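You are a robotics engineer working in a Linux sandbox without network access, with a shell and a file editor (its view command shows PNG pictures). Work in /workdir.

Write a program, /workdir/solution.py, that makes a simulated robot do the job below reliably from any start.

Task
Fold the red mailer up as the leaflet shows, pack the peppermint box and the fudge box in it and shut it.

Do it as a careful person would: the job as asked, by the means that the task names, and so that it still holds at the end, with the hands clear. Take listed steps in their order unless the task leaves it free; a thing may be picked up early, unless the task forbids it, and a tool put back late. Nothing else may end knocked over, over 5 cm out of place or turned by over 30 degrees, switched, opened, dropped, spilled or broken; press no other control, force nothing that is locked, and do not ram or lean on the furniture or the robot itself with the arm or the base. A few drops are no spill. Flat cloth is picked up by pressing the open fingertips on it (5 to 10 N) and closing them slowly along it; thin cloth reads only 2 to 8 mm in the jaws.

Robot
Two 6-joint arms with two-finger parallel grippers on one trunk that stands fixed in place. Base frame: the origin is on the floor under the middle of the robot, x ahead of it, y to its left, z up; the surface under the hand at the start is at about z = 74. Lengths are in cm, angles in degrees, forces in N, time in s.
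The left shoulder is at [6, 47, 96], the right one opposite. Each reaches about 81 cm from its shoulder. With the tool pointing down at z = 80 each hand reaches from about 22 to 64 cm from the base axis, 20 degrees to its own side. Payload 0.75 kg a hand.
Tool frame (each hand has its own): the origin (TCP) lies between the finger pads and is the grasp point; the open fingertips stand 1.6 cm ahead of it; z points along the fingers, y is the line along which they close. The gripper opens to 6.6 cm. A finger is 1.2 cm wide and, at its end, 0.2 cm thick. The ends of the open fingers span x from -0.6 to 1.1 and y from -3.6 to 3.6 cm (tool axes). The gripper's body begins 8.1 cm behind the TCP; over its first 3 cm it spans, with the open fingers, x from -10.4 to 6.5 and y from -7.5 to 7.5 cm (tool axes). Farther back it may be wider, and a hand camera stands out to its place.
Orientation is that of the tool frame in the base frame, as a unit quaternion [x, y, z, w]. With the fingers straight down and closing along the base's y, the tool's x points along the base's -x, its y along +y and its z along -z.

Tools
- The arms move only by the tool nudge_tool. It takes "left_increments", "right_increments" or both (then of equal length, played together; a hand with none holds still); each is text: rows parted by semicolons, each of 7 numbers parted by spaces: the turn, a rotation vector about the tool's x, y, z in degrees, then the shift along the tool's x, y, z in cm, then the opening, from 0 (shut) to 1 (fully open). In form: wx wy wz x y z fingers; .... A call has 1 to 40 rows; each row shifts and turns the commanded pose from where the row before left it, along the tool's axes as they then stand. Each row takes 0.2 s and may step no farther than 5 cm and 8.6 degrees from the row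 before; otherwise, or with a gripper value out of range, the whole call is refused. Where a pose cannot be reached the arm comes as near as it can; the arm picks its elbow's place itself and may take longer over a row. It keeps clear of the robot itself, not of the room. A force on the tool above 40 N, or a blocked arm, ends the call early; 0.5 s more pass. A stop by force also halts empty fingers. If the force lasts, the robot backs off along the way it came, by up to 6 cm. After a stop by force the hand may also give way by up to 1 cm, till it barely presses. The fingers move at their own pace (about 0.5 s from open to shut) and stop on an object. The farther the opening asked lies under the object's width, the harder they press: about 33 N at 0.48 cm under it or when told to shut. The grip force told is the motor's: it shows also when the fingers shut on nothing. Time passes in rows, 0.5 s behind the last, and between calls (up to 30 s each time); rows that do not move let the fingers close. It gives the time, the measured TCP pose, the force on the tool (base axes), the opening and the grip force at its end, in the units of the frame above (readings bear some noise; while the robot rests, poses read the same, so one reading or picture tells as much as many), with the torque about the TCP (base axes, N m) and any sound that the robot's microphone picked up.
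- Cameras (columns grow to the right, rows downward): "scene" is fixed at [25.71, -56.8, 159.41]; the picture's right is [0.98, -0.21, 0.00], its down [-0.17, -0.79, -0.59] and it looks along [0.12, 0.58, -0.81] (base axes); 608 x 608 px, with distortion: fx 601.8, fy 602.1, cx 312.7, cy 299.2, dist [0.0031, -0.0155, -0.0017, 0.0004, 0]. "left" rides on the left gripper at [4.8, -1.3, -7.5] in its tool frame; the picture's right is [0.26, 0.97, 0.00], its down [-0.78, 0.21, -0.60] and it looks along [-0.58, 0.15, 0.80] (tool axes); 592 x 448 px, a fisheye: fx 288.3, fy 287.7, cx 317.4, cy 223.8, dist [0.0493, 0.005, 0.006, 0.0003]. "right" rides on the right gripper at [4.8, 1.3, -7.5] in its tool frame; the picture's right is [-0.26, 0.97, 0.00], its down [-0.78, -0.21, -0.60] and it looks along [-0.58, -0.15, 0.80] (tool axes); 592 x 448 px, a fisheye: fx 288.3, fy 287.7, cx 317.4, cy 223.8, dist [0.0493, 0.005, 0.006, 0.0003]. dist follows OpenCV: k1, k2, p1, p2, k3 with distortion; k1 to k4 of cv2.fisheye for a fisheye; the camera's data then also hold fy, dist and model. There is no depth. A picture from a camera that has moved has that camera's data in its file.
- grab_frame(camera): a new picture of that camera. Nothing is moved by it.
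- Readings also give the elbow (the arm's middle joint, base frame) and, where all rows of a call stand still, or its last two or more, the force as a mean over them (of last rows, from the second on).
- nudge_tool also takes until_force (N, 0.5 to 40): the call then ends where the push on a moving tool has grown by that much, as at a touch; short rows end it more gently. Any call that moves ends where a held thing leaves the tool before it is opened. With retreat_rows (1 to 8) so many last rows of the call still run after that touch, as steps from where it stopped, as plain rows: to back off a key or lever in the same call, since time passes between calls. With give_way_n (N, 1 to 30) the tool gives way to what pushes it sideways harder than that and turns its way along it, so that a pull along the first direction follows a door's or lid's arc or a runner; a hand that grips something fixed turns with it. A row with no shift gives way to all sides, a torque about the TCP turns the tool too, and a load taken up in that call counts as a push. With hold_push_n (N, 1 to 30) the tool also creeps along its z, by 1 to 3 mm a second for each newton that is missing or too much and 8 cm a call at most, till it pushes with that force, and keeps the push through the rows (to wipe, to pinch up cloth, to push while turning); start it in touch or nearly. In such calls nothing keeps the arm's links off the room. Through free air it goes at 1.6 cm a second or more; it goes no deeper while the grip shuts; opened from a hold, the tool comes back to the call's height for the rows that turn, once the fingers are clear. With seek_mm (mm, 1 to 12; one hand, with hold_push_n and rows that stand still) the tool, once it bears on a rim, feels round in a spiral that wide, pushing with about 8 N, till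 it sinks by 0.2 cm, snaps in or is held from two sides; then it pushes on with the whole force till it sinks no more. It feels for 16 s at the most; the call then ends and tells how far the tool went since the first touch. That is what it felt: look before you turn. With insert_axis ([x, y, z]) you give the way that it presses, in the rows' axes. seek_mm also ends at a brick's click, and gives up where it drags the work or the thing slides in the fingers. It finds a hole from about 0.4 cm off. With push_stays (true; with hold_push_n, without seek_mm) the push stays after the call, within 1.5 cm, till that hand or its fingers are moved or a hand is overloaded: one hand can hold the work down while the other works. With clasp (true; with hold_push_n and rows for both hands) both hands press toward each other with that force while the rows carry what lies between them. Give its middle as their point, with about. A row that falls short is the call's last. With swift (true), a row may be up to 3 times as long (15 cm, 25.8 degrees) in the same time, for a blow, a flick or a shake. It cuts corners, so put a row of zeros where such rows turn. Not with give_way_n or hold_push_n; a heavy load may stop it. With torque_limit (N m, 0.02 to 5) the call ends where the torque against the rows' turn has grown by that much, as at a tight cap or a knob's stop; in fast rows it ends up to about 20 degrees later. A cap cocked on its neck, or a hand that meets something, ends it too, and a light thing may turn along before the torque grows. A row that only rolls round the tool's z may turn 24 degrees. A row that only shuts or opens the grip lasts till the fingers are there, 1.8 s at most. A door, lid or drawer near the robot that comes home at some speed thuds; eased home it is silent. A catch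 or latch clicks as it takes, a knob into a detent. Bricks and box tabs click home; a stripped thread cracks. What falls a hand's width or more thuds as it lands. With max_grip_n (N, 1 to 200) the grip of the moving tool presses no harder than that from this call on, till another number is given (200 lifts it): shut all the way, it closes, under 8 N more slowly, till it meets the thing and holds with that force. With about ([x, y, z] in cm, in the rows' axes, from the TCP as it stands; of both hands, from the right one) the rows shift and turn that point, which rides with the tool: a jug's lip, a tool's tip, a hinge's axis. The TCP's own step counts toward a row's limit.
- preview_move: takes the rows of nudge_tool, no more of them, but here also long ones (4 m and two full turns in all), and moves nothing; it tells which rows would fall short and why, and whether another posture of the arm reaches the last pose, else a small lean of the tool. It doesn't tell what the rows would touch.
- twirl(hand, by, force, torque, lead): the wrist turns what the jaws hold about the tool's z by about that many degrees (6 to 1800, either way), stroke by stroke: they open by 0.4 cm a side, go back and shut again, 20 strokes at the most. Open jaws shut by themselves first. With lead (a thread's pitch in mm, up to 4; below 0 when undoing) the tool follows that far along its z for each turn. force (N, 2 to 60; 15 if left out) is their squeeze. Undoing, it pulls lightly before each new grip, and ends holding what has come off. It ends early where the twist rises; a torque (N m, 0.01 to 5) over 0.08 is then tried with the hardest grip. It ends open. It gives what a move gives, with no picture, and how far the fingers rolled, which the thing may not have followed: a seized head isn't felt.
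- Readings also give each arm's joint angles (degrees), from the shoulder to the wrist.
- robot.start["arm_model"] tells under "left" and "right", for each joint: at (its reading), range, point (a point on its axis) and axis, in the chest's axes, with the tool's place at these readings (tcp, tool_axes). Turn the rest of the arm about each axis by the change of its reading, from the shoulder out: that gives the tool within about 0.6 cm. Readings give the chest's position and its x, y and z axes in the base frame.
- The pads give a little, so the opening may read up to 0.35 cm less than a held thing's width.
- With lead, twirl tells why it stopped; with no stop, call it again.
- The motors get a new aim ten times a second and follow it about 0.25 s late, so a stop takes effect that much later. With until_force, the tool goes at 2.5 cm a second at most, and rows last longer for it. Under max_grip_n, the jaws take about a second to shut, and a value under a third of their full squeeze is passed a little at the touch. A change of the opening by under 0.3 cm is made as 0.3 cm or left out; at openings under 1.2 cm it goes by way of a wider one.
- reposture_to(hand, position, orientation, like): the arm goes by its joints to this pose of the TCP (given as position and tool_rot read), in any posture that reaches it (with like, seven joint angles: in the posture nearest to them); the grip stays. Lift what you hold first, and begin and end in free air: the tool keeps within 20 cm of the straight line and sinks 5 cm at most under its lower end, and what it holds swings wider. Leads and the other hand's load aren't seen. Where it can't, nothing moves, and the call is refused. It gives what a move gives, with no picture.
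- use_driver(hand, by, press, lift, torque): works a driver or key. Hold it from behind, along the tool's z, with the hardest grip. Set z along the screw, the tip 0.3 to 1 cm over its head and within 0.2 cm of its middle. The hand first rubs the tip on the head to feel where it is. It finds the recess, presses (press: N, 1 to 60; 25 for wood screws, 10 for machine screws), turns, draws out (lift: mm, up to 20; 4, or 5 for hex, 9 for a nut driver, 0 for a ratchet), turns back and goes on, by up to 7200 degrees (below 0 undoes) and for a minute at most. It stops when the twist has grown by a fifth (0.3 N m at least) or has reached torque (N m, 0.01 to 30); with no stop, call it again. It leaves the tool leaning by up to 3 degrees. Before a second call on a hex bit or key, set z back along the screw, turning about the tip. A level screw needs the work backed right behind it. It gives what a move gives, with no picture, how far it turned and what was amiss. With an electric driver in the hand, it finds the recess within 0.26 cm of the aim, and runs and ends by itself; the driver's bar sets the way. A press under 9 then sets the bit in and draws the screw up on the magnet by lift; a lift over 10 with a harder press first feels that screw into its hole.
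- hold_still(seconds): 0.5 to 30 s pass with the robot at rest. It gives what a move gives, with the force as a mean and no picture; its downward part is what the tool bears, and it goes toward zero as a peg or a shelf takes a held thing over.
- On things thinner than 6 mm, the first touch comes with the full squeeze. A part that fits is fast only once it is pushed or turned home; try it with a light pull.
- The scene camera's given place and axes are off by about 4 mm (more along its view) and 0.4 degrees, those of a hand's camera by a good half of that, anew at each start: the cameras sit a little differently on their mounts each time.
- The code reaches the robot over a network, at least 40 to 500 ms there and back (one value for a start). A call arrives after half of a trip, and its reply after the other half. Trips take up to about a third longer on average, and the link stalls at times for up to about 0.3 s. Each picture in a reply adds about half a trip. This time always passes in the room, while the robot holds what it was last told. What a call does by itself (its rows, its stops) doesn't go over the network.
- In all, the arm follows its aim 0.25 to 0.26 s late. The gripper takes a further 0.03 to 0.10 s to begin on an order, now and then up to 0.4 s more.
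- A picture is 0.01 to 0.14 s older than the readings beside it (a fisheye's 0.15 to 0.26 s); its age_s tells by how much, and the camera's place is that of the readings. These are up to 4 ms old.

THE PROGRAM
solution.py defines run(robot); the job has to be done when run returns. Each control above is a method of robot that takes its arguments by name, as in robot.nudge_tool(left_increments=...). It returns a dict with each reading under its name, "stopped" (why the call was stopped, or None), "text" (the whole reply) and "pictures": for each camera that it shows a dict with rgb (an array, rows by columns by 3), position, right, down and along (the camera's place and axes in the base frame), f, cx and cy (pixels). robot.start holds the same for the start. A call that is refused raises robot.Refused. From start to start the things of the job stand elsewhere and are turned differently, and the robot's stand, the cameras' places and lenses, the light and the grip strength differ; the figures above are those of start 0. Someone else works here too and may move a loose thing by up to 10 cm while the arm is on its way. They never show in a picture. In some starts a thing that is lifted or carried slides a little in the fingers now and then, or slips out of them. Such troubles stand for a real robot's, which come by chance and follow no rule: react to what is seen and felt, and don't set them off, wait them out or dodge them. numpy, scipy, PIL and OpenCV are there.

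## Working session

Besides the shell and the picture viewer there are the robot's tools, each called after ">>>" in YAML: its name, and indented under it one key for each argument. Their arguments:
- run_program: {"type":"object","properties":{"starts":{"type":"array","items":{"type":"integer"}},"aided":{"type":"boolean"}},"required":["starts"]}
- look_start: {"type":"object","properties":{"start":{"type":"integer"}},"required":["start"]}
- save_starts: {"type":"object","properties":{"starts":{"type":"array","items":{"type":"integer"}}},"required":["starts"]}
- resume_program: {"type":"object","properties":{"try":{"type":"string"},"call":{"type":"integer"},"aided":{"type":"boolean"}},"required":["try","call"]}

Start 0 reads:
clock: 0.0
left_position: [28.36, 6.37, 106.92]
left_tool_rot: [0.001, 1.0, 0.006, -0.003]
left_wrist_force: [0.4, 0.4, -0.3]
left_ft_torque: [0.02, 0.05, 0.02]
left_width: 6.6
left_grip_force: 0.0
left_joint angles: [61.2, 22.9, 0.0, 56.4, 0.0, 101.5, 61.1]
left_elbow: [14.29, 32.0, 121.29]
right_position: [32.46, -14.23, 104.13]
right_tool_rot: [-0.001, 1.0, -0.004, -0.004]
right_wrist_force: [-0.2, -0.4, 0.4]
right_ft_torque: [0.02, 0.0, 0.0]
right_width: 6.6
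right_grip_force: 0.0
right_joint angles: [51.1, 12.6, 0.0, 77.2, 0.0, 90.9, 51.0]
right_elbow: [13.8, -37.38, 124.0]
chest position: [-0.01, 0.0, 96.01]
chest axes: [[1.0, 0.0, 0.0], [0.0, 1.0, 0.0], [0.0, 0.0, 1.0]]
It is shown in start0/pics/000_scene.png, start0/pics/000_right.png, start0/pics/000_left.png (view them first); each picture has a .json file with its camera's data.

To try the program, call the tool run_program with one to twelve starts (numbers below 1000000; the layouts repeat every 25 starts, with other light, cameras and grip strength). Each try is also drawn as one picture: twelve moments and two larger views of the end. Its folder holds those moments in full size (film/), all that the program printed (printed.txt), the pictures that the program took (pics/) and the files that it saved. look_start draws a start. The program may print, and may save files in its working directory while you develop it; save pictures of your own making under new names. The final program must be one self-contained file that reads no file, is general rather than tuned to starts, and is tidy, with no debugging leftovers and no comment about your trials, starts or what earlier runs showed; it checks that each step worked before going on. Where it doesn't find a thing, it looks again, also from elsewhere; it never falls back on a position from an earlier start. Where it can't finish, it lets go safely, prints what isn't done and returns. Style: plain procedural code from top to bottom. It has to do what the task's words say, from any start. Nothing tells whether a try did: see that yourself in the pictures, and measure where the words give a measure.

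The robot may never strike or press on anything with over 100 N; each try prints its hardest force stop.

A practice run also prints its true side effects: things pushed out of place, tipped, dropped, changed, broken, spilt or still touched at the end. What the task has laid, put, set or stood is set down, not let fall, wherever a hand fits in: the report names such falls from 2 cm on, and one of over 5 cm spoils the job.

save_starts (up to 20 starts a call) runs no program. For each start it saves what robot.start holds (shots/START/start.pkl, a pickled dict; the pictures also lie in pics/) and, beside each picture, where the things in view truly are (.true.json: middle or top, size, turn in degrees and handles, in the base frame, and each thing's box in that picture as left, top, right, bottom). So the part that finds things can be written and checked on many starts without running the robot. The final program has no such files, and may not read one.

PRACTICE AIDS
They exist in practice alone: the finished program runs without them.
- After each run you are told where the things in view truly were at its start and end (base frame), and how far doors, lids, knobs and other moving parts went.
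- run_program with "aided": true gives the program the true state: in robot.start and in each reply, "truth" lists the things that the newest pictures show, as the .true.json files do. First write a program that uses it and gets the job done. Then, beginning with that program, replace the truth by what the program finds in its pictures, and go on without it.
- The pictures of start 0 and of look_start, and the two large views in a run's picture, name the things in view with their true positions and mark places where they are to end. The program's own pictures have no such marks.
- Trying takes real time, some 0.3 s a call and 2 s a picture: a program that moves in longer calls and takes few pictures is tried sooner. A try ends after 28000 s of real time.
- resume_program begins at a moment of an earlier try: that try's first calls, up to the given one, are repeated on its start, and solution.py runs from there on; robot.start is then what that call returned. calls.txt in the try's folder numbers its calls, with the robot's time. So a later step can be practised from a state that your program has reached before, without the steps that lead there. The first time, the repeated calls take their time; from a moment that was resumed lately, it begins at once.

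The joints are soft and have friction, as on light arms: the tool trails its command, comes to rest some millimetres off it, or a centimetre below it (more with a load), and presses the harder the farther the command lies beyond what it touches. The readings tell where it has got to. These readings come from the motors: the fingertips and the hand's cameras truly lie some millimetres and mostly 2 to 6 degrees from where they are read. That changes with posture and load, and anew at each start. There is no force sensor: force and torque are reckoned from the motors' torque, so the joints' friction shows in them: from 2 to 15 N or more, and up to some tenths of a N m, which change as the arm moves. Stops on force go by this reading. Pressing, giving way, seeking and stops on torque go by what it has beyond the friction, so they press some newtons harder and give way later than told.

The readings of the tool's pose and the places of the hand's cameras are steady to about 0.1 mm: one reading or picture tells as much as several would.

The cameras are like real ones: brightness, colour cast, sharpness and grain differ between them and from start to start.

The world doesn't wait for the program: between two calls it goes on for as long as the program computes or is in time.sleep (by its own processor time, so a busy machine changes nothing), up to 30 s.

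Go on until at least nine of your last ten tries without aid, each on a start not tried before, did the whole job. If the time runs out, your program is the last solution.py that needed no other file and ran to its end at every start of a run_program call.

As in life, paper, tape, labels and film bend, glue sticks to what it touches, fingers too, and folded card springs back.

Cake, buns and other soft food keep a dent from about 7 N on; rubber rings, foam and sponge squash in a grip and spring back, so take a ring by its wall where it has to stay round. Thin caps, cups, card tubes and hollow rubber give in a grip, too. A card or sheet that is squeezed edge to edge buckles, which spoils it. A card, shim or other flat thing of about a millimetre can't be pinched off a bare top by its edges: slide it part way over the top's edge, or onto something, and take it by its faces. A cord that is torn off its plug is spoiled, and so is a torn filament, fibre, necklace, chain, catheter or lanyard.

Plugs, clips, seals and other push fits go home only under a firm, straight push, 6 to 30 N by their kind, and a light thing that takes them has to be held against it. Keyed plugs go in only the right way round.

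```bash
cd /workdir; ls -laR . | head -50; cat start0/pics/*.json; nproc; free -g; python3 -c "import cv2, numpy, scipy; print(cv2.__version__, numpy.__version__, scipy.__version__)"; pip list 2>/dev/null
```

```text
.:
total 16
drwxr-xr-x  4 agent agent 4096 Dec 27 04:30 .
drwxr-xr-x 22 root  root  4096 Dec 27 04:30 ..
drwxr-xr-x  2 agent agent 4096 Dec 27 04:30 pics
drwxr-xr-x  3 agent agent 4096 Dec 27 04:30 start0

./pics:
total 8
drwxr-xr-x 2 agent agent 4096 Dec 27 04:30 .
drwxr-xr-x 4 agent agent 4096 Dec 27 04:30 ..

./start0:
total 12
drwxr-xr-x 3 agent agent 4096 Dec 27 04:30 .
drwxr-xr-x 4 agent agent 4096 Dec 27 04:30 ..
drwxr-xr-x 2 agent agent 4096 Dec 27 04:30 pics

./start0/pics:
total 1196
drwxr-xr-x 2 agent agent   4096 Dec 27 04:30 .
drwxr-xr-x 3 agent agent   4096 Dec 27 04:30 ..
-rw-r--r-- 1 agent agent    266 Jan  1  1970 000_left.json
-rw-r--r-- 1 agent agent 329716 Jan  1  1970 000_left.png
-rw-r--r-- 1 agent agent    269 Jan  1  1970 000_right.json
-rw-r--r-- 1 agent agent 351768 Jan  1  1970 000_right.png
-rw-r--r-- 1 agent agent    273 Jan  1  1970 000_scene.json
-rw-r--r-- 1 agent agent 517378 Jan  1  1970 000_scene.png
{"position": [23.59, 5.03, 114.39], "right": [-0.2545, 0.967, 0.0122], "down": [0.7794, 0.1976, 0.5945], "along": [0.5724, 0.1608, -0.804], "f": 288.3, "cx": 317.4, "cy": 223.8, "fy": 287.7, "dist": [0.0493, 0.005, 0.006, 0.0003], "model": "fisheye", "age_s": 0.219}{"position": [27.72, -12.9, 111.52], "right": [0.255, 0.9669, -0.0109], "down": [0.7802, -0.1991, 0.5931], "along": [0.5712, -0.1597, -0.805], "f": 288.3, "cx": 317.4, "cy": 223.8, "fy": 287.7, "dist": [0.0493, 0.005, 0.006, 0.0003], "model": "fisheye", "age_s": 0.211}{"position": [25.71, -56.8, 159.41], "right": [0.9786, -0.2056, 0.0], "down": [-0.1659, -0.79, -0.5902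], "along": [0.1213, 0.5776, -0.8072], "f": 601.8, "cx": 312.7, "cy": 299.2, "fy": 602.1, "dist": [0.0031, -0.0155, -0.0017, 0.0004, 0], "model": "radial", "age_s": 0.028}2
               total        used        free      shared  buff/cache   available
Mem:               3           0           3           0           0           3
Swap:              0           0           0
4.12.0 2.3.5 1.16.1
```

View /workdir/start0/pics/000_scene.png

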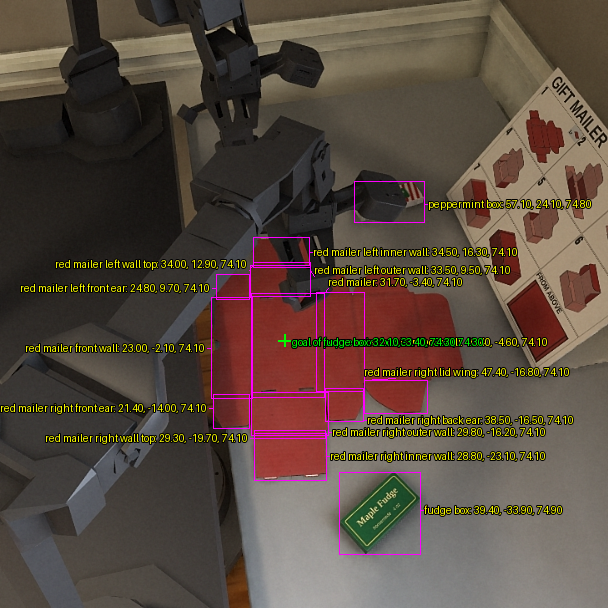

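View /workdir/start0/pics/000_right.png

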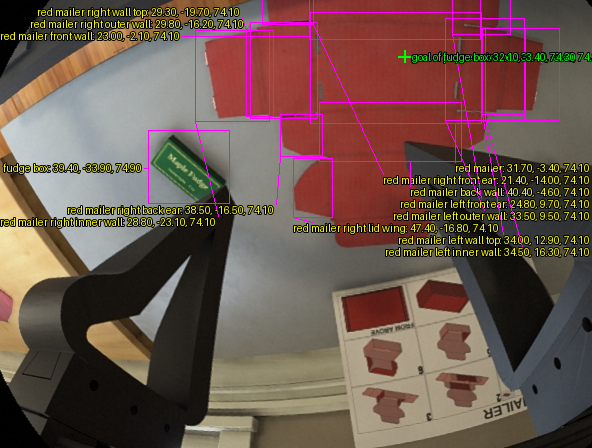

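View /workdir/start0/pics/000_left.png

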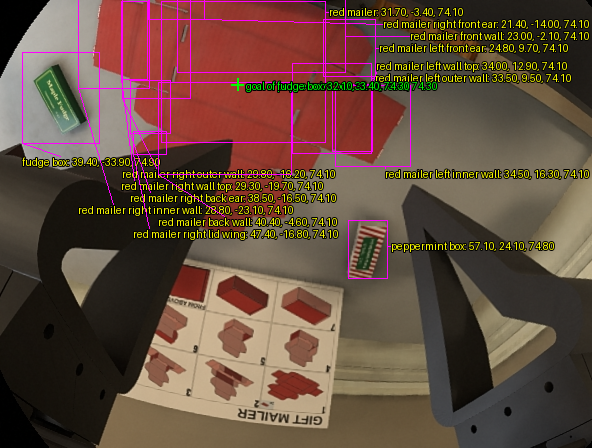

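>>> save_starts:
  starts: [0,1,2,3,4,5,6,7,8,9,10,11,12,13,14,15,16,17,18,19]

```text
shots/0: start.pkl, pics/000_scene.true.json, pics/000_right.true.json, pics/000_left.true.json
shots/1: start.pkl, pics/000_scene.true.json, pics/000_right.true.json, pics/000_left.true.json
shots/2: start.pkl, pics/000_scene.true.json, pics/000_right.true.json, pics/000_left.true.json
shots/3: start.pkl, pics/000_scene.true.json, pics/000_right.true.json, pics/000_left.true.json
shots/4: start.pkl, pics/000_scene.true.json, pics/000_right.true.json, pics/000_left.true.json
shots/5: start.pkl, pics/000_scene.true.json, pics/000_right.true.json, pics/000_left.true.json
shots/6: start.pkl, pics/000_scene.true.json, pics/000_right.true.json, pics/000_left.true.json
shots/7: start.pkl, pics/000_scene.true.json, pics/000_right.true.json, pics/000_left.true.json
shots/8: start.pkl, pics/000_scene.true.json, pics/000_right.true.json, pics/000_left.true.json
shots/9: start.pkl, pics/000_scene.true.json, pics/000_right.true.json, pics/000_left.true.json
shots/10: start.pkl, pics/000_scene.true.json, pics/000_right.true.json, pics/000_left.true.json
shots/11: start.pkl, pics/000_scene.true.json, pics/000_right.true.json, pics/000_left.true.json
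shots/12: start.pkl, pics/000_scene.true.json, pics/000_right.true.json, pics/000_left.true.json
shots/13: start.pkl, pics/000_scene.true.json, pics/000_right.true.json, pics/000_left.true.json
shots/14: start.pkl, pics/000_scene.true.json, pics/000_right.true.json, pics/000_left.true.json
shots/15: start.pkl, pics/000_scene.true.json, pics/000_right.true.json, pics/000_left.true.json
shots/16: start.pkl, pics/000_scene.true.json, pics/000_right.true.json, pics/000_left.true.json
shots/17: start.pkl, pics/000_scene.true.json, pics/000_right.true.json, pics/000_left.true.json
shots/18: start.pkl, pics/000_scene.true.json, pics/000_right.true.json, pics/000_left.true.json
shots/19: start.pkl, pics/000_scene.true.json, pics/000_right.true.json, pics/000_left.true.json
```

>>> save_starts:
  starts: [20,21,22,23,24]

```text
shots/20: start.pkl, pics/000_scene.true.json, pics/000_right.true.json, pics/000_left.true.json
shots/21: start.pkl, pics/000_scene.true.json, pics/000_right.true.json, pics/000_left.true.json
shots/22: start.pkl, pics/000_scene.true.json, pics/000_right.true.json, pics/000_left.true.json
shots/23: start.pkl, pics/000_scene.true.json, pics/000_right.true.json, pics/000_left.true.json
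shots/24: start.pkl, pics/000_scene.true.json, pics/000_right.true.json, pics/000_left.true.json
```

```bash
cd /workdir; ls shots/0 shots/0/pics; cat shots/0/pics/000_scene.true.json; python3 -c "
import pickle
d=pickle.load(open('shots/0/start.pkl','rb'))
for k,v in d.items():
    if k=='pictures':
        for c,p in v.items(): print(c,{a:(b if a!='rgb' else b.shape) for a,b in p.items()})
    else: print(k,v)
"
```

```text
shots/0:
pics
start.pkl

shots/0/pics:
000_left.json
000_left.png
000_left.true.json
000_right.json
000_right.png
000_right.true.json
000_scene.json
000_scene.png
000_scene.true.json
{"time_s": 0.0, "things": [{"name": "red mailer", "centre": [31.7, -3.4, 74.1], "size": [19.6, 11.3, 0.3], "yaw": -98.0, "tilt": 0, "foot_top_z": [74.0, 74.3], "box": [251, 293, 324, 397]}, {"name": "peppermint box", "centre": [57.1, 24.1, 74.8], "size": [13.5, 4.8, 1.7], "yaw": 10.0, "tilt": 0, "foot_top_z": [74.0, 75.7], "box": [354, 181, 424, 222]}, {"name": "red mailer inside", "top": [32.1, -3.4, 74.3], "size": [15.2, 8.6], "yaw": -98.0}, {"name": "fudge box", "centre": [39.4, -33.9, 74.9], "size": [10.5, 5.2, 1.8], "yaw": 30.0, "tilt": 0, "foot_top_z": [74.0, 75.8], "box": [339, 472, 420, 554]}, {"name": "red mailer right outer wall", "centre": [29.8, -16.2, 74.1], "moves": "turns", "axis": [-0.99, 0.14, 0.0], "pivot": [30.3, -13.1, 74.1], "now": -0.0, "shut_open": [90.0, 0.0], "box": [251, 392, 328, 435]}, {"name": "red mailer right wall top", "centre": [29.3, -19.7, 74.1], "moves": "turns", "axis": [-0.99, 0.14, 0.0], "pivot": [29.4, -19.3, 74.1], "now": 0.0, "shut_open": [90.0, 0.0], "box": [254, 430, 325, 438]}, {"name": "red mailer right back ear", "centre": [38.5, -16.5, 74.1], "handles": [[37.9, -18.4, 74.1]], "moves": "turns", "axis": [-0.99, 0.14, 0.0],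 "pivot": [39.1, -14.0, 74.1], "now": 0.0, "shut_open": [90.0, 0.0], "box": [325, 388, 363, 421]}, {"name": "red mailer right inner wall", "centre": [28.8, -23.1, 74.1], "handles": [[28.5, -25.4, 74.1]], "moves": "turns", "axis": [-0.99, 0.14, 0.0], "pivot": [29.3, -20.0, 74.1], "now": 0.0, "shut_open": [90.0, 0.0], "box": [254, 433, 326, 480]}, {"name": "red mailer right front ear", "centre": [21.4, -14.0, 74.1], "handles": [[21.5, -16.0, 74.1]], "moves": "turns", "axis": [-0.99, 0.14, 0.0], "pivot": [21.5, -11.5, 74.1], "now": -0.0, "shut_open": [90.0, 0.0], "box": [213, 394, 249, 428]}, {"name": "red mailer back wall", "centre": [40.4, -4.6, 74.1], "moves": "turns", "axis": [-0.14, -0.99, 0.0], "pivot": [37.3, -4.2, 74.1], "now": -0.0, "shut_open": [90.0, 0.0], "box": [316, 292, 364, 391]}, {"name": "red mailer left front ear", "centre": [24.8, 9.7, 74.1], "handles": [[25.5, 11.6, 74.1]], "moves": "turns", "axis": [0.99, -0.14, 0.0], "pivot": [24.2, 7.3, 74.1], "now": -0.0, "shut_open": [90.0, 0.0], "box": [216, 274, 249, 299]}, {"name": "red mailer left outer wall", "centre": [33.5, 9.5, 74.1], "moves": "turns", "axis": [0.99, -0.14, 0.0], "pivot": [33.1, 6.4, 74.1], "now": -0.0, "shut_open": [90.0, 0.0], "box": [250, 265, 310, 296]}, {"name": "red mailer front wall", "centre": [23.0, -2.1, 74.1], "moves": "turns", "axis": [0.14, 0.99, 0.0], "pivot": [26.1, -2.6, 74.1], "now": 0.0, "shut_open": [90.0, 0.0], "box": [211, 297, 252, 398]}, {"name": "red mailer right lid wing", "centre": [47.4, -16.8, 74.1], "handles": [[48.2, -19.2, 74.1]], "moves": "turns", "axis": [-0.99, 0.14, 0.0], "pivot": [47.5, -14.5, 74.1], "now": 0.0, "shut_open": [90.0, 0.0], "box": [364, 380, 427, 413]}, {"name": "red mailer left wall top", "centre": [34.0, 12.9, 74.1], "moves": "turns", "axis":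 [0.99, -0.14, 0.0], "pivot": [34.0, 12.6, 74.1], "now": 0.0, "shut_open": [90.0, 0.0], "box": [253, 262, 310, 267]}, {"name": "red mailer left inner wall", "centre": [34.5, 16.3, 74.1], "handles": [[34.8, 18.6, 74.1]], "moves": "turns", "axis": [0.99, -0.14, 0.0], "pivot": [34.1, 13.3, 74.1], "now": 0.0, "shut_open": [90.0, 0.0], "box": [253, 237, 309, 265]}]}stopped None
text clock: 0.0
left_position: [28.36, 6.37, 106.92]
left_tool_rot: [0.001, 1.0, 0.006, -0.003]
left_wrist_force: [0.4, 0.4, -0.3]
left_ft_torque: [0.02, 0.05, 0.02]
left_width: 6.6
left_grip_force: 0.0
left_joint angles: [61.2, 22.9, 0.0, 56.4, 0.0, 101.5, 61.1]
left_elbow: [14.29, 32.0, 121.29]
right_position: [32.46, -14.23, 104.13]
right_tool_rot: [-0.001, 1.0, -0.004, -0.004]
right_wrist_force: [-0.2, -0.4, 0.4]
right_ft_torque: [0.02, 0.0, 0.0]
right_width: 6.6
right_grip_force: 0.0
right_joint angles: [51.1, 12.6, 0.0, 77.2, 0.0, 90.9, 51.0]
right_elbow: [13.8, -37.38, 124.0]
chest position: [-0.01, 0.0, 96.01]
chest axes: [[1.0, 0.0, 0.0], [0.0, 1.0, 0.0], [0.0, 0.0, 1.0]]
clock 0.0
left_position [28.36, 6.37, 106.92]
left_tool_rot [0.001, 1.0, 0.006, -0.003]
left_wrist_force [0.4, 0.4, -0.3]
left_ft_torque [0.02, 0.05, 0.02]
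left_width 6.6
left_grip_force 0.0
left_joint angles [61.2, 22.9, 0.0, 56.4, 0.0, 101.5, 61.1]
left_elbow [14.29, 32.0, 121.29]
right_position [32.46, -14.23, 104.13]
right_tool_rot [-0.001, 1.0, -0.004, -0.004]
right_wrist_force [-0.2, -0.4, 0.4]
right_ft_torque [0.02, 0.0, 0.0]
right_width 6.6
right_grip_force 0.0
right_joint angles [51.1, 12.6, 0.0, 77.2, 0.0, 90.9, 51.0]
right_elbow [13.8, -37.38, 124.0]
chest position [-0.01, 0.0, 96.01]
chest axes [[1.0, 0.0, 0.0], [0.0, 1.0, 0.0], [0.0, 0.0, 1.0]]
scene {'position': array([ 25.71, -56.8 , 159.41]), 'right': array([ 0.9786, -0.2056,  0.    ]), 'down': array([-0.1659, -0.79  , -0.5902]), 'along': array([ 0.1213,  0.5776, -0.8072]), 'f': 601.8, 'cx': 312.7, 'cy': 299.2, 'fy': 602.1, 'dist': array([ 0.0031, -0.0155, -0.0017,  0.0004,  0.    ]), 'model': 'radial', 'age_s': 0.028, 'rgb': (608, 608, 3)}
right {'position': array([ 27.72, -12.9 , 111.52]), 'right': array([ 0.255 ,  0.9669, -0.0109]), 'down': array([ 0.7802, -0.1991,  0.5931]), 'along': array([ 0.5712, -0.1597, -0.805 ]), 'f': 288.3, 'cx': 317.4, 'cy': 223.8, 'fy': 287.7, 'dist': array([0.0493, 0.005 , 0.006 , 0.0003]), 'model': 'fisheye', 'age_s': 0.211, 'rgb': (448, 592, 3)}
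left {'position': array([ 23.59,   5.03, 114.39]), 'right': array([-0.2545,  0.967 ,  0.0122]), 'down': array([0.7794, 0.1976, 0.5945]), 'along': array([ 0.5724,  0.1608, -0.804 ]), 'f': 288.3, 'cx': 317.4, 'cy': 223.8, 'fy': 287.7, 'dist': array([0.0493, 0.005 , 0.006 , 0.0003]), 'model': 'fisheye', 'age_s': 0.219, 'rgb': (448, 592, 3)}
arm_model {'left': {'at': [61.21, 22.88, 0.0, 56.42, -0.01, 101.47, 61.1], 'range': [[-175.0, 175.0], [-104.0, 70.0], [0.0, 0.0], [2.0, 178.0], [-175.0, 175.0], [-105.0, 126.0], [-175.0, 175.0]], 'point': [[6.0, 47.0, -4.8], [6.0, 47.0, 0.0], [6.0, 47.0, 0.0], [14.26, 31.97, 25.32], [23.73, 14.75, 29.04], [28.46, 6.14, 30.89], [28.39, 6.26, 20.42]], 'axis': [[0.0, 0.0, -1.0], [0.8764, 0.4817, 0.0], [0.0, 0.0, 0.0], [0.8764, 0.4817, 0.0], [-0.4733, 0.8611, -0.1856], [0.8763, 0.4817, 0.0002], [0.0063, -0.0119, 0.9999]], 'slides': [False, False, False, False, False, False, False], 'tcp': [28.34, 6.37, 10.92], 'tool_axes': [[-1.0, 0.001, 0.0056], [0.0011, 0.9999, 0.0119], [-0.0056, 0.0119, -0.9999]]}, 'right': {'at': [51.1, 12.58, 0.0, 77.2, 0.01, 90.88, 50.95], 'range': [[-175.0, 175.0], [-104.0, 70.0], [0.0, 0.0], [2.0, 178.0], [-175.0, 175.0], [-105.0, 126.0], [-175.0, 175.0]], 'point': [[6.0, -47.0, -4.81], [6.0, -47.0, 0.0], [6.0, -47.0, 0.0], [13.75, -37.39, 27.98], [26.31, -21.82, 28.06], [32.59, -14.04, 28.1], [32.51, -14.14, 17.62]], 'axis': [[0.0, 0.0, 1.0], [-0.7783, 0.6279, 0.0], [0.0, 0.0, 0.0], [-0.7783, 0.6279, 0.0], [0.6279, 0.7783, 0.0038], [-0.7783, 0.6279, 0.0001], [-0.0073, -0.0089, -0.9999]], 'slides': [False, False, False, False, False, False, False], 'tcp': [32.45, -14.22, 8.12], 'tool_axes': [[-1.0, -0.0018, 0.0065], [-0.0018, 1.0, -0.0089], [-0.0065, -0.0089, -0.9999]]}}
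```

```bash
cd /workdir; python3 -c "
import cv2, numpy as np
ims=[cv2.resize(cv2.imread(f'shots/{i}/pics/000_scene.png'),(380,380),interpolation=cv2.INTER_AREA) for i in range(25)]
cv2.imwrite('pics/all_scene.png',np.vstack([np.hstack(ims[r*5:r*5+5]) for r in range(5)]))
"
```

```text
(no output)
```

View /workdir/pics/all_scene.png

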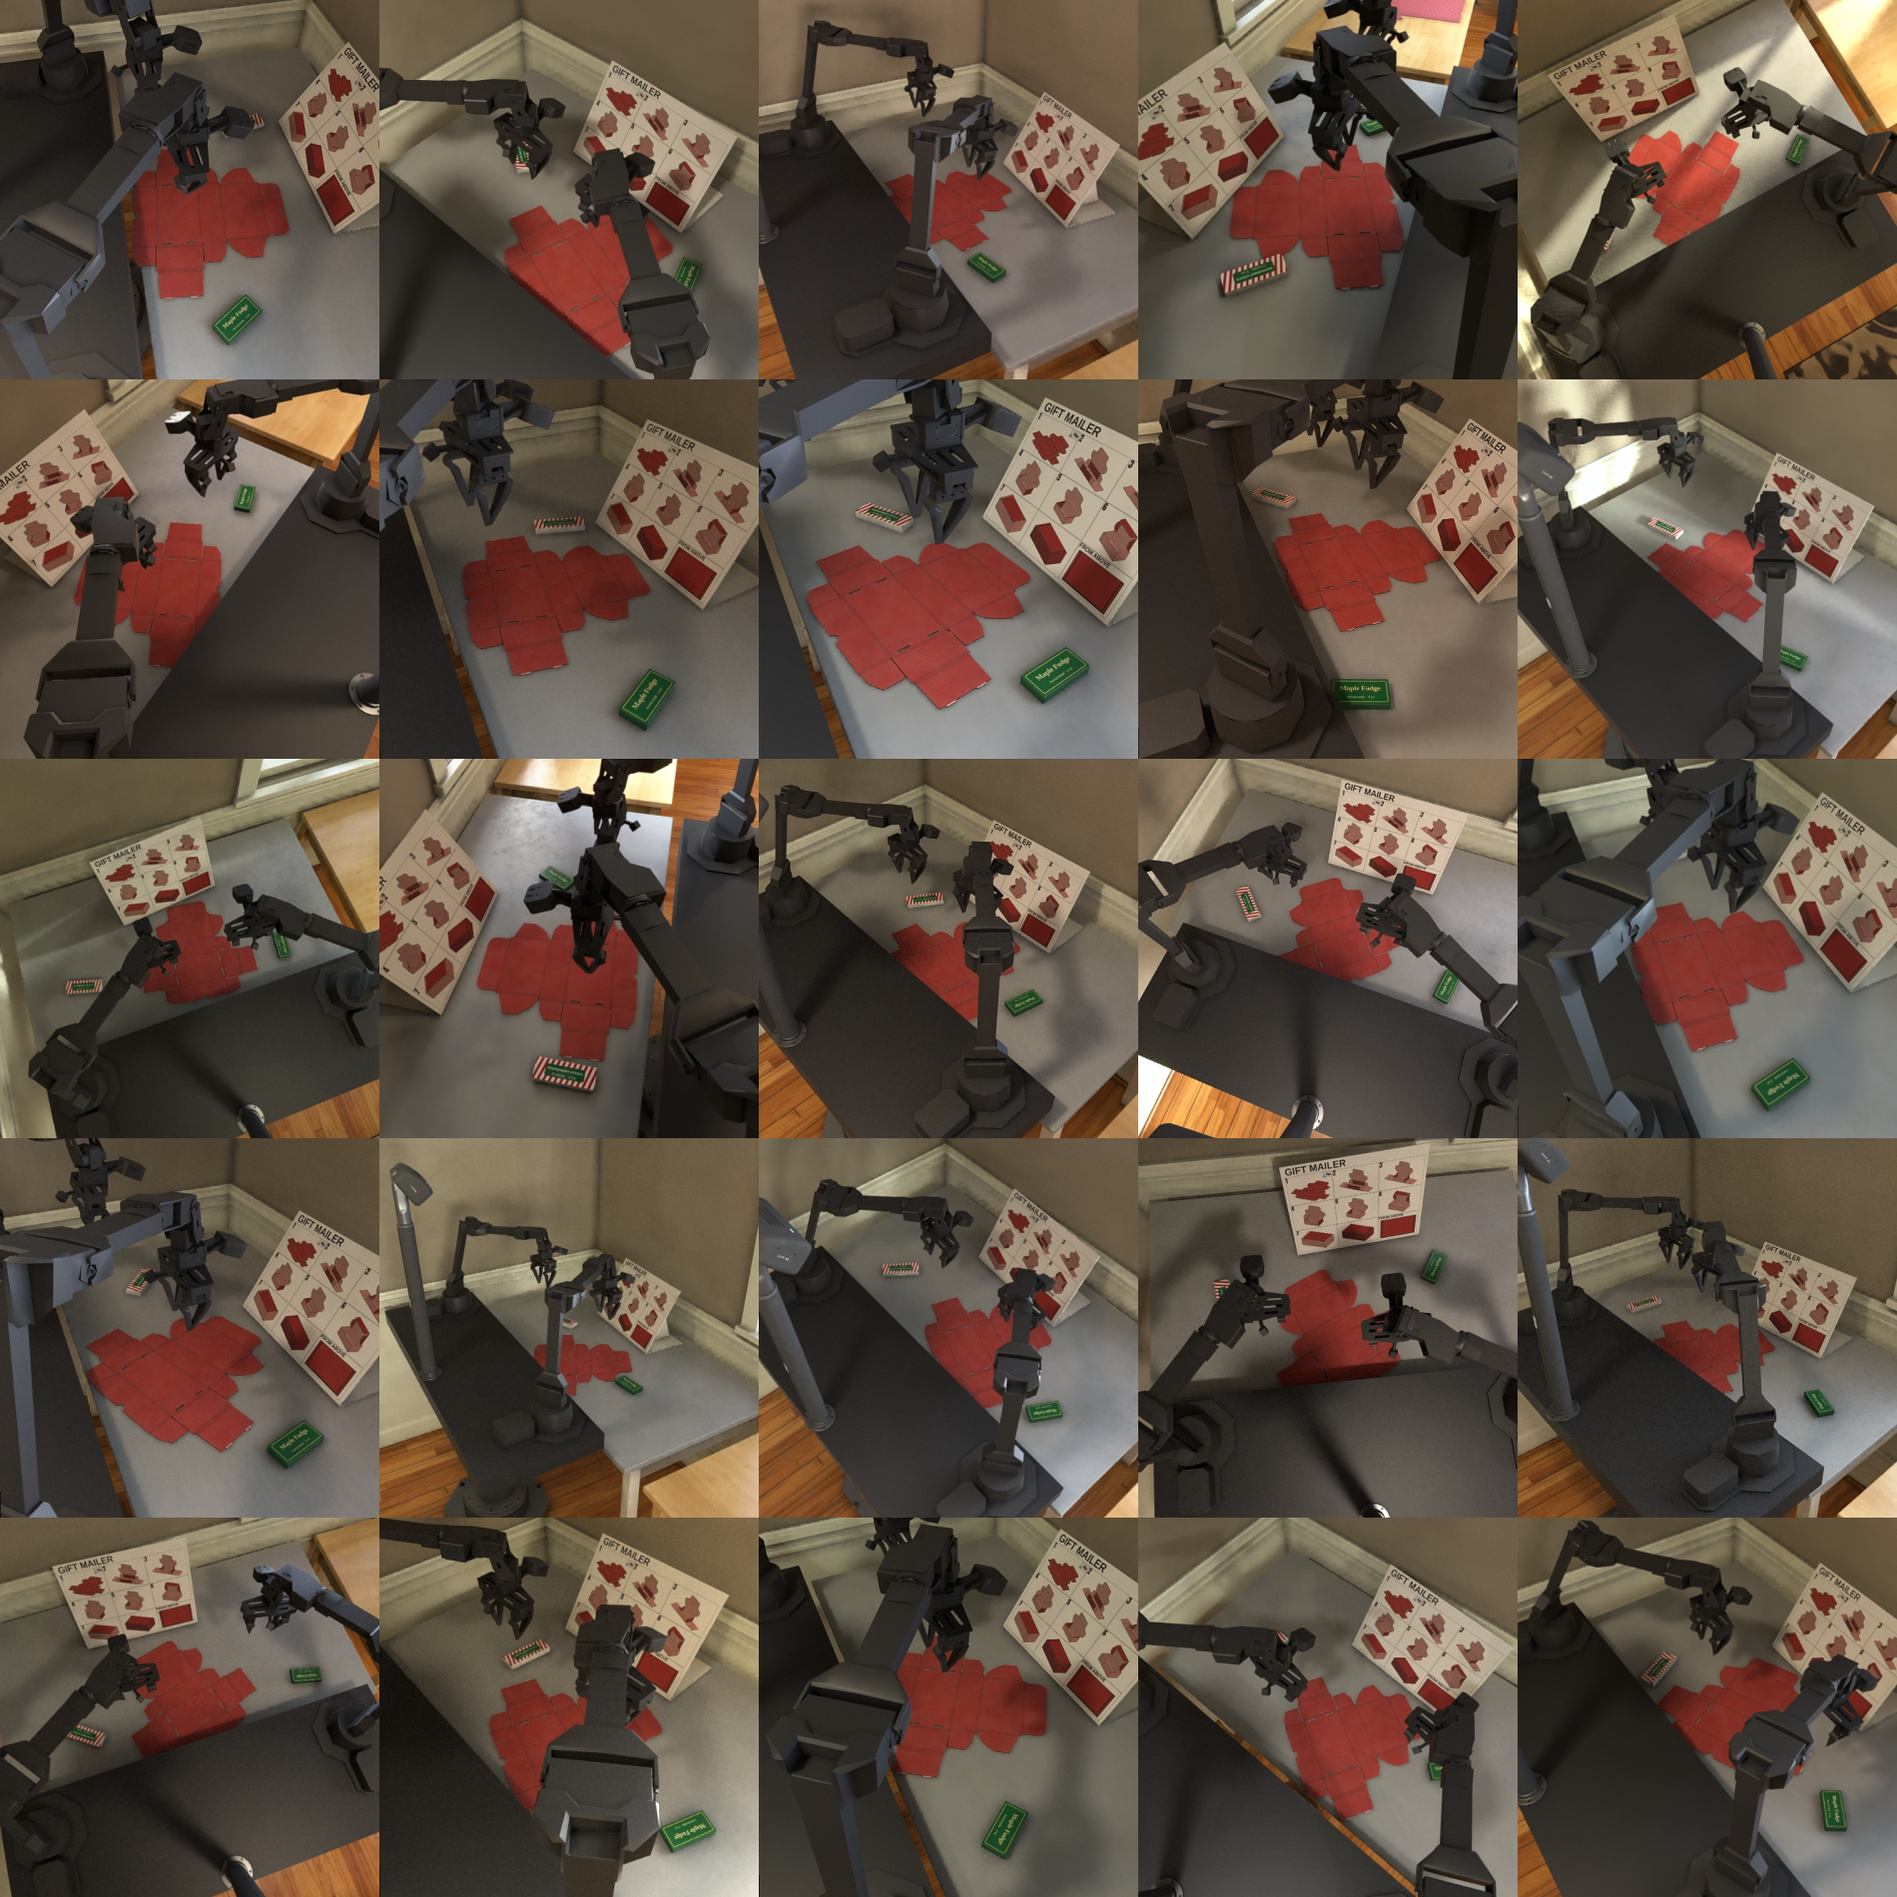

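```bash
cd /workdir; python3 -c "
import json,pickle,numpy as np
for i in range(25):
    T={}
    for c in ['scene','left','right']:
        for t in json.load(open(f'shots/{i}/pics/000_{c}.true.json'))['things']: T[t['name']]=t
    d=pickle.load(open(f'shots/{i}/start.pkl','rb'))
    f=lambda n:(T[n].get('centre'),T[n].get('size'),T[n].get('yaw')) if n in T else None
    print(i,f('red mailer'),f('peppermint box'),f('fudge box'),T.get('red mailer inside',{}).get('size'))
    print('   ',d['arm_model']['left']['point'][1],d['arm_model']['right']['point'][1],d['chest position'],d['left_position'],d['right_position'],d['scene']['position'],d['scene']['f'],d['scene']['rgb'].shape,d['left']['f'],d['left']['rgb'].shape)
names=set()
for i in range(25):
    for c in ['scene','left','right']:
        for t in json.load(open(f'shots/{i}/pics/000_{c}.true.json'))['things']: names.add(t['name'])
print(sorted(names))
"
python3 -c "
import cv2
a=cv2.imread('shots/18/pics/000_scene.png')[0:200,210:480]
b=cv2.imread('shots/7/pics/000_scene.png')[20:360,340:608]
import numpy as np
a=cv2.resize(a,None,fx=4,fy=4,interpolation=cv2.INTER_CUBIC)
b=cv2.resize(b,None,fx=800/340,fy=800/340,interpolation=cv2.INTER_CUBIC)
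cv2.imwrite('pics/leaf.png',np.hstack([a,b[:800]]))
"
```

```text
0 ([31.7, -3.4, 74.1], [19.6, 11.3, 0.3], -98.0) ([57.1, 24.1, 74.8], [13.5, 4.8, 1.7], 10.0) ([39.4, -33.9, 74.9], [10.5, 5.2, 1.8], 30.0) [15.2, 8.6]Traceback (most recent call last):
  File "<string>", line 10, in <module>
    print('   ',d['arm_model']['left']['point'][1],d['arm_model']['right']['point'][1],d['chest position'],d['left_position'],d['right_position'],d['scene']['position'],d['scene']['f'],d['scene']['rgb'].shape,d['left']['f'],d['left']['rgb'].shape)
                                                                                                                                                  ~^^^^^^^^^
KeyError: 'scene'
```

View /workdir/pics/leaf.png

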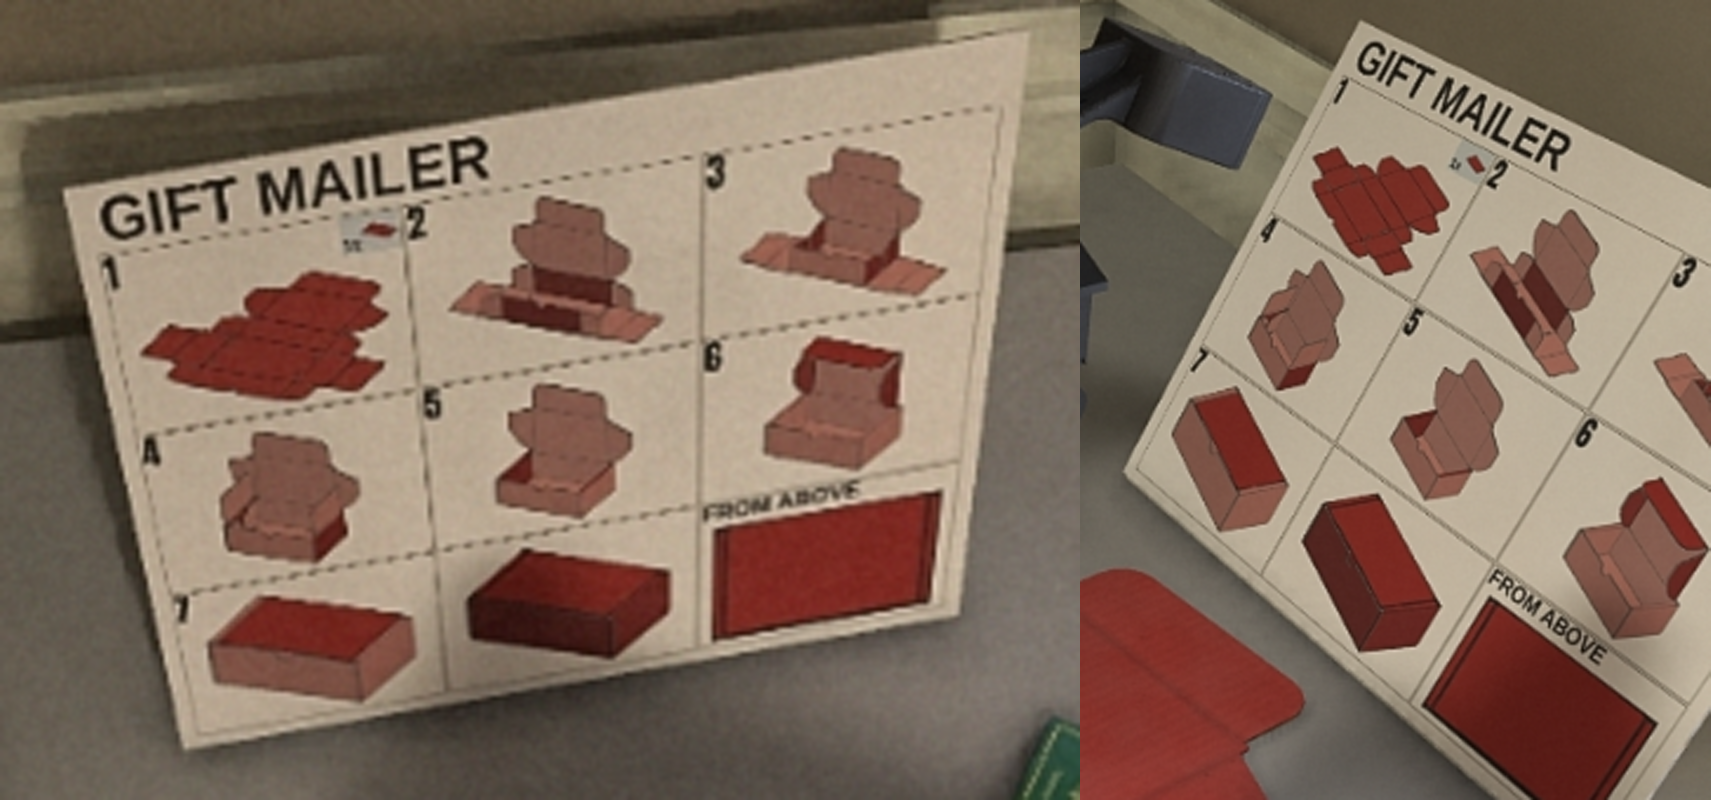

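```bash
cd /workdir; python3 -c "
import json,pickle,numpy as np
for i in range(25):
    T={}
    for c in ['scene','left','right']:
        for t in json.load(open(f'shots/{i}/pics/000_{c}.true.json'))['things']: T[t['name']]=t
    d=pickle.load(open(f'shots/{i}/start.pkl','rb'));P=d['pictures']
    f=lambda n:(T[n].get('centre'),T[n].get('size'),T[n].get('yaw')) if n in T else None
    print(i,f('red mailer'),f('peppermint box'),f('fudge box'),T.get('red mailer inside',{}).get('size'))
    print('   ',d['arm_model']['left']['point'][1],d['chest position'],P['scene']['position'],P['scene']['f'],P['scene']['rgb'].shape,P['left']['f'],P['left']['rgb'].shape)
names=set()
for i in range(25):
    for c in ['scene','left','right']:
        for t in json.load(open(f'shots/{i}/pics/000_{c}.true.json'))['things']: names.add(t['name'])
print(sorted(names))
"

```

```text
0 ([31.7, -3.4, 74.1], [19.6, 11.3, 0.3], -98.0) ([57.1, 24.1, 74.8], [13.5, 4.8, 1.7], 10.0) ([39.4, -33.9, 74.9], [10.5, 5.2, 1.8], 30.0) [15.2, 8.6]
    [6.0, 47.0, 0.0] [-0.01, 0.0, 96.01] [ 25.71 -56.8  159.41] 601.8 (608, 608, 3) 288.3 (448, 592, 3)
1 ([30.8, -4.9, 74.1], [19.6, 11.3, 0.3], -108.0) ([52.7, 33.0, 74.8], [13.5, 4.8, 1.7], 54.0) ([49.6, -28.3, 74.9], [10.5, 5.2, 1.8], -165.0) [15.2, 8.6]
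    [6.0, 47.0, 0.0] [-0.01, 0.02, 96.02] [-18.85 -50.25 190.12] 828.7 (608, 608, 3) 288.3 (448, 592, 3)
2 ([32.2, -0.3, 74.1], [19.6, 11.3, 0.3], -82.0) ([49.8, 35.8, 74.8], [13.5, 4.8, 1.7], 2.0) ([32.8, -33.4, 74.9], [10.5, 5.2, 1.8], -76.0) [15.2, 8.6]
    [6.0, 47.0, 0.0] [-0.01, 0.01, 95.99] [ -26.42 -125.06  175.87] 828.7 (608, 608, 3) 288.3 (448, 592, 3)
3 ([34.1, 1.4, 74.1], [19.6, 11.3, 0.3], -66.0) ([46.4, 27.3, 74.8], [13.5, 4.8, 1.7], 42.0) ([35.1, -32.0, 74.9], [10.5, 5.2, 1.8], -132.0) [15.2, 8.6]
    [6.0, 47.0, 0.0] [0.01, -0.01, 96.01] [ 16.97  60.29 144.63] 596.5 (608, 608, 3) 288.3 (448, 592, 3)
4 ([31.0, -7.3, 74.1], [19.6, 11.3, 0.3], -60.0) ([33.6, 28.5, 74.8], [13.5, 4.8, 1.7], 134.0) ([25.6, -47.7, 74.9], [10.5, 5.2, 1.8], -54.0) [15.2, 8.6]
    [6.0, 47.0, 0.0] [-0.01, -0.01, 95.99] [ 18.3   -7.46 185.53] 479.4 (608, 608, 3) 288.3 (448, 592, 3)
5 ([32.1, -2.2, 74.1], [19.6, 11.3, 0.3], -61.0) ([39.0, 27.7, 74.8], [13.5, 4.8, 1.7], 39.0) ([33.1, -41.6, 74.9], [10.5, 5.2, 1.8], -71.0) [15.2, 8.6]
    [6.0, 47.0, 0.0] [-0.0, 0.01, 95.99] [  0.17  36.42 163.55] 569.1 (608, 608, 3) 288.3 (448, 592, 3)
6 ([36.2, 6.0, 74.1], [19.6, 11.3, 0.3], -99.0) ([55.4, 28.0, 74.8], [13.5, 4.8, 1.7], 163.0) ([46.2, -30.6, 74.9], [10.5, 5.2, 1.8], 29.0) [15.2, 8.6]
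    [6.0, 47.0, 0.0] [0.01, 0.0, 96.0] [ 15.17 -67.98 137.07] 701.6 (608, 608, 3) 288.3 (448, 592, 3)
7 ([35.3, -4.2, 74.1], [19.6, 11.3, 0.3], -81.0) ([45.3, 26.8, 74.8], [13.5, 4.8, 1.7], -57.0) ([53.4, -30.3, 74.9], [10.5, 5.2, 1.8], 10.0) [15.2, 8.6]
    [6.0, 47.0, 0.0] [-0.0, -0.03, 95.99] [ 14.95 -69.88 137.87] 790.8 (608, 608, 3) 288.3 (448, 592, 3)
8 ([33.4, -6.8, 74.1], [19.6, 11.3, 0.3], -93.0) ([28.7, 28.8, 74.8], [13.5, 4.8, 1.7], -50.0) ([24.2, -44.9, 74.9], [10.5, 5.2, 1.8], -22.0) [15.2, 8.6]
    [6.0, 47.0, 0.0] [0.01, -0.01, 96.01] [  3.61 -82.04 139.48] 653.9 (608, 608, 3) 288.3 (448, 592, 3)
9 ([31.9, 6.9, 74.1], [19.6, 11.3, 0.3], -83.0) ([38.8, 36.2, 74.8], [13.5, 4.8, 1.7], 104.0) ([29.4, -35.4, 74.9], [10.5, 5.2, 1.8], -71.0) [15.2, 8.6]
    [6.0, 47.0, 0.0] [-0.0, 0.01, 96.0] [-47.61 -85.37 210.32] 828.7 (608, 608, 3) 288.3 (448, 592, 3)
10 ([32.6, -1.6, 74.1], [19.6, 11.3, 0.3], -98.0) ([40.9, 43.0, 74.8], [13.5, 4.8, 1.7], -106.0) ([30.5, -36.5, 74.9], [10.5, 5.2, 1.8], 171.0) [15.2, 8.6]
    [6.0, 47.0, 0.0] [-0.0, -0.0, 96.01] [ 12.32   6.69 187.66] 464.0 (608, 608, 3) 288.3 (448, 592, 3)
11 ([36.5, -3.1, 74.1], [19.6, 11.3, 0.3], -84.0) ([37.0, 24.2, 74.8], [13.5, 4.8, 1.7], -179.0) ([53.1, -33.5, 74.9], [10.5, 5.2, 1.8], 152.0) [15.2, 8.6]
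    [6.0, 47.0, 0.0] [0.0, -0.01, 96.02] [ 29.09  48.89 158.31] 612.5 (608, 608, 3) 288.3 (448, 592, 3)
12 ([30.1, -2.6, 74.1], [19.6, 11.3, 0.3], -99.0) ([48.9, 26.4, 74.8], [13.5, 4.8, 1.7], 149.0) ([39.5, -31.3, 74.9], [10.5, 5.2, 1.8], 167.0) [15.2, 8.6]
    [6.0, 47.0, 0.0] [-0.01, -0.0, 96.0] [-43.56 -90.08 198.78] 828.7 (608, 608, 3) 288.3 (448, 592, 3)
13 ([30.1, 7.6, 74.1], [19.6, 11.3, 0.3], -51.0) ([34.8, 46.8, 74.8], [13.5, 4.8, 1.7], -135.0) ([29.4, -29.9, 74.9], [10.5, 5.2, 1.8], -11.0) [15.2, 8.6]
    [6.0, 47.0, 0.0] [-0.01, 0.0, 96.0] [ -3.08  -1.94 178.56] 495.3 (608, 608, 3) 288.3 (448, 592, 3)
14 ([31.3, -9.8, 74.1], [19.6, 11.3, 0.3], -97.0) ([42.7, 34.6, 74.8], [13.5, 4.8, 1.7], -171.0) ([36.5, -45.9, 74.9], [10.5, 5.2, 1.8], -171.0) [15.2, 8.6]
    [6.0, 47.0, 0.0] [0.02, 0.0, 96.0] [ 10.48 -72.24 150.41] 656.0 (608, 608, 3) 288.3 (448, 592, 3)
15 ([35.5, -8.2, 74.1], [19.6, 11.3, 0.3], -69.0) ([45.2, 34.8, 74.8], [13.5, 4.8, 1.7], -130.0) ([52.9, -36.2, 74.9], [10.5, 5.2, 1.8], 13.0) [15.2, 8.6]
    [6.0, 47.0, 0.0] [-0.0, 0.01, 96.0] [ 13.94 -73.6  141.12] 662.0 (608, 608, 3) 288.3 (448, 592, 3)
16 ([32.5, -5.1, 74.1], [19.6, 11.3, 0.3], -118.0) ([49.8, 25.4, 74.8], [13.5, 4.8, 1.7], 111.0) ([46.8, -32.9, 74.9], [10.5, 5.2, 1.8], -81.0) [15.2, 8.6]
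    [6.0, 47.0, 0.0] [-0.01, -0.01, 95.99] [ -52.77 -164.58  191.97] 828.7 (608, 608, 3) 288.3 (448, 592, 3)
17 ([32.5, -5.6, 74.1], [19.6, 11.3, 0.3], -109.0) ([37.2, 38.3, 74.8], [13.5, 4.8, 1.7], 143.0) ([34.6, -39.0, 74.9], [10.5, 5.2, 1.8], 150.0) [15.2, 8.6]
    [6.0, 47.0, 0.0] [0.0, -0.01, 96.0] [-36.99 -76.8  220.92] 828.7 (608, 608, 3) 288.3 (448, 592, 3)
18 ([26.7, 2.4, 74.1], [19.6, 11.3, 0.3], -66.0) ([47.8, 40.5, 74.8], [13.5, 4.8, 1.7], 7.0) ([52.3, -30.0, 74.9], [10.5, 5.2, 1.8], 149.0) [15.2, 8.6]
    [6.0, 47.0, 0.0] [-0.01, -0.0, 96.02] [ 17.69   7.6  184.69] 543.9 (608, 608, 3) 288.3 (448, 592, 3)
19 ([31.6, 7.1, 74.1], [19.6, 11.3, 0.3], -109.0) ([38.3, 47.4, 74.8], [13.5, 4.8, 1.7], -6.0) ([43.9, -38.4, 74.9], [10.5, 5.2, 1.8], 65.0) [15.2, 8.6]
    [6.0, 47.0, 0.0] [-0.01, -0.0, 96.01] [ -60.68 -108.88  180.34] 828.7 (608, 608, 3) 288.3 (448, 592, 3)
20 ([29.0, -4.7, 74.1], [19.6, 11.3, 0.3], -75.0) ([33.4, 33.4, 74.8], [13.5, 4.8, 1.7], 53.0) ([29.1, -46.6, 74.9], [10.5, 5.2, 1.8], 76.0) [15.2, 8.6]
    [6.0, 47.0, 0.0] [-0.01, 0.01, 96.0] [  1.57   5.06 180.13] 507.4 (608, 608, 3) 288.3 (448, 592, 3)
21 ([34.5, -4.3, 74.1], [19.6, 11.3, 0.3], -108.0) ([50.7, 25.3, 74.8], [13.5, 4.8, 1.7], -5.0) ([41.9, -41.0, 74.9], [10.5, 5.2, 1.8], 161.0) [15.2, 8.6]
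    [6.0, 47.0, 0.0] [-0.01, 0.01, 96.0] [-1.2000e-01 -5.2480e+01  1.5742e+02] 653.7 (608, 608, 3) 288.3 (448, 592, 3)
22 ([37.0, 1.9, 74.1], [19.6, 11.3, 0.3], -124.0) ([44.7, 35.5, 74.8], [13.5, 4.8, 1.7], 37.0) ([35.9, -36.9, 74.9], [10.5, 5.2, 1.8], -146.0) [15.2, 8.6]
    [6.0, 47.0, 0.0] [-0.0, -0.01, 96.0] [ 12.56 -63.04 155.53] 671.4 (608, 608, 3) 288.3 (448, 592, 3)
23 ([36.5, -3.9, 74.1], [19.6, 11.3, 0.3], -121.0) ([49.6, 34.3, 74.8], [13.5, 4.8, 1.7], -177.0) ([51.7, -36.4, 74.9], [10.5, 5.2, 1.8], -45.0) [15.2, 8.6]
    [6.0, 47.0, 0.0] [-0.0, -0.0, 96.0] [ 13.13 -25.02 175.57] 537.3 (608, 608, 3) 288.3 (448, 592, 3)
24 ([34.5, -5.9, 74.1], [19.6, 11.3, 0.3], -66.0) ([28.9, 25.2, 74.8], [13.5, 4.8, 1.7], 26.0) ([39.6, -42.0, 74.9], [10.5, 5.2, 1.8], -126.0) [15.2, 8.6]
    [6.0, 47.0, 0.0] [-0.01, 0.01, 96.0] [-19.25 -75.64 185.3 ] 796.2 (608, 608, 3) 288.3 (448, 592, 3)
['fudge box', 'peppermint box', 'red mailer', 'red mailer back wall', 'red mailer front wall', 'red mailer inside', 'red mailer left back ear', 'red mailer left front ear', 'red mailer left inner wall', 'red mailer left lid wing', 'red mailer left outer wall', 'red mailer left wall top', 'red mailer lid', 'red mailer right back ear', 'red mailer right front ear', 'red mailer right inner wall', 'red mailer right lid wing', 'red mailer right outer wall', 'red mailer right wall top', 'red mailer tuck flap']
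```

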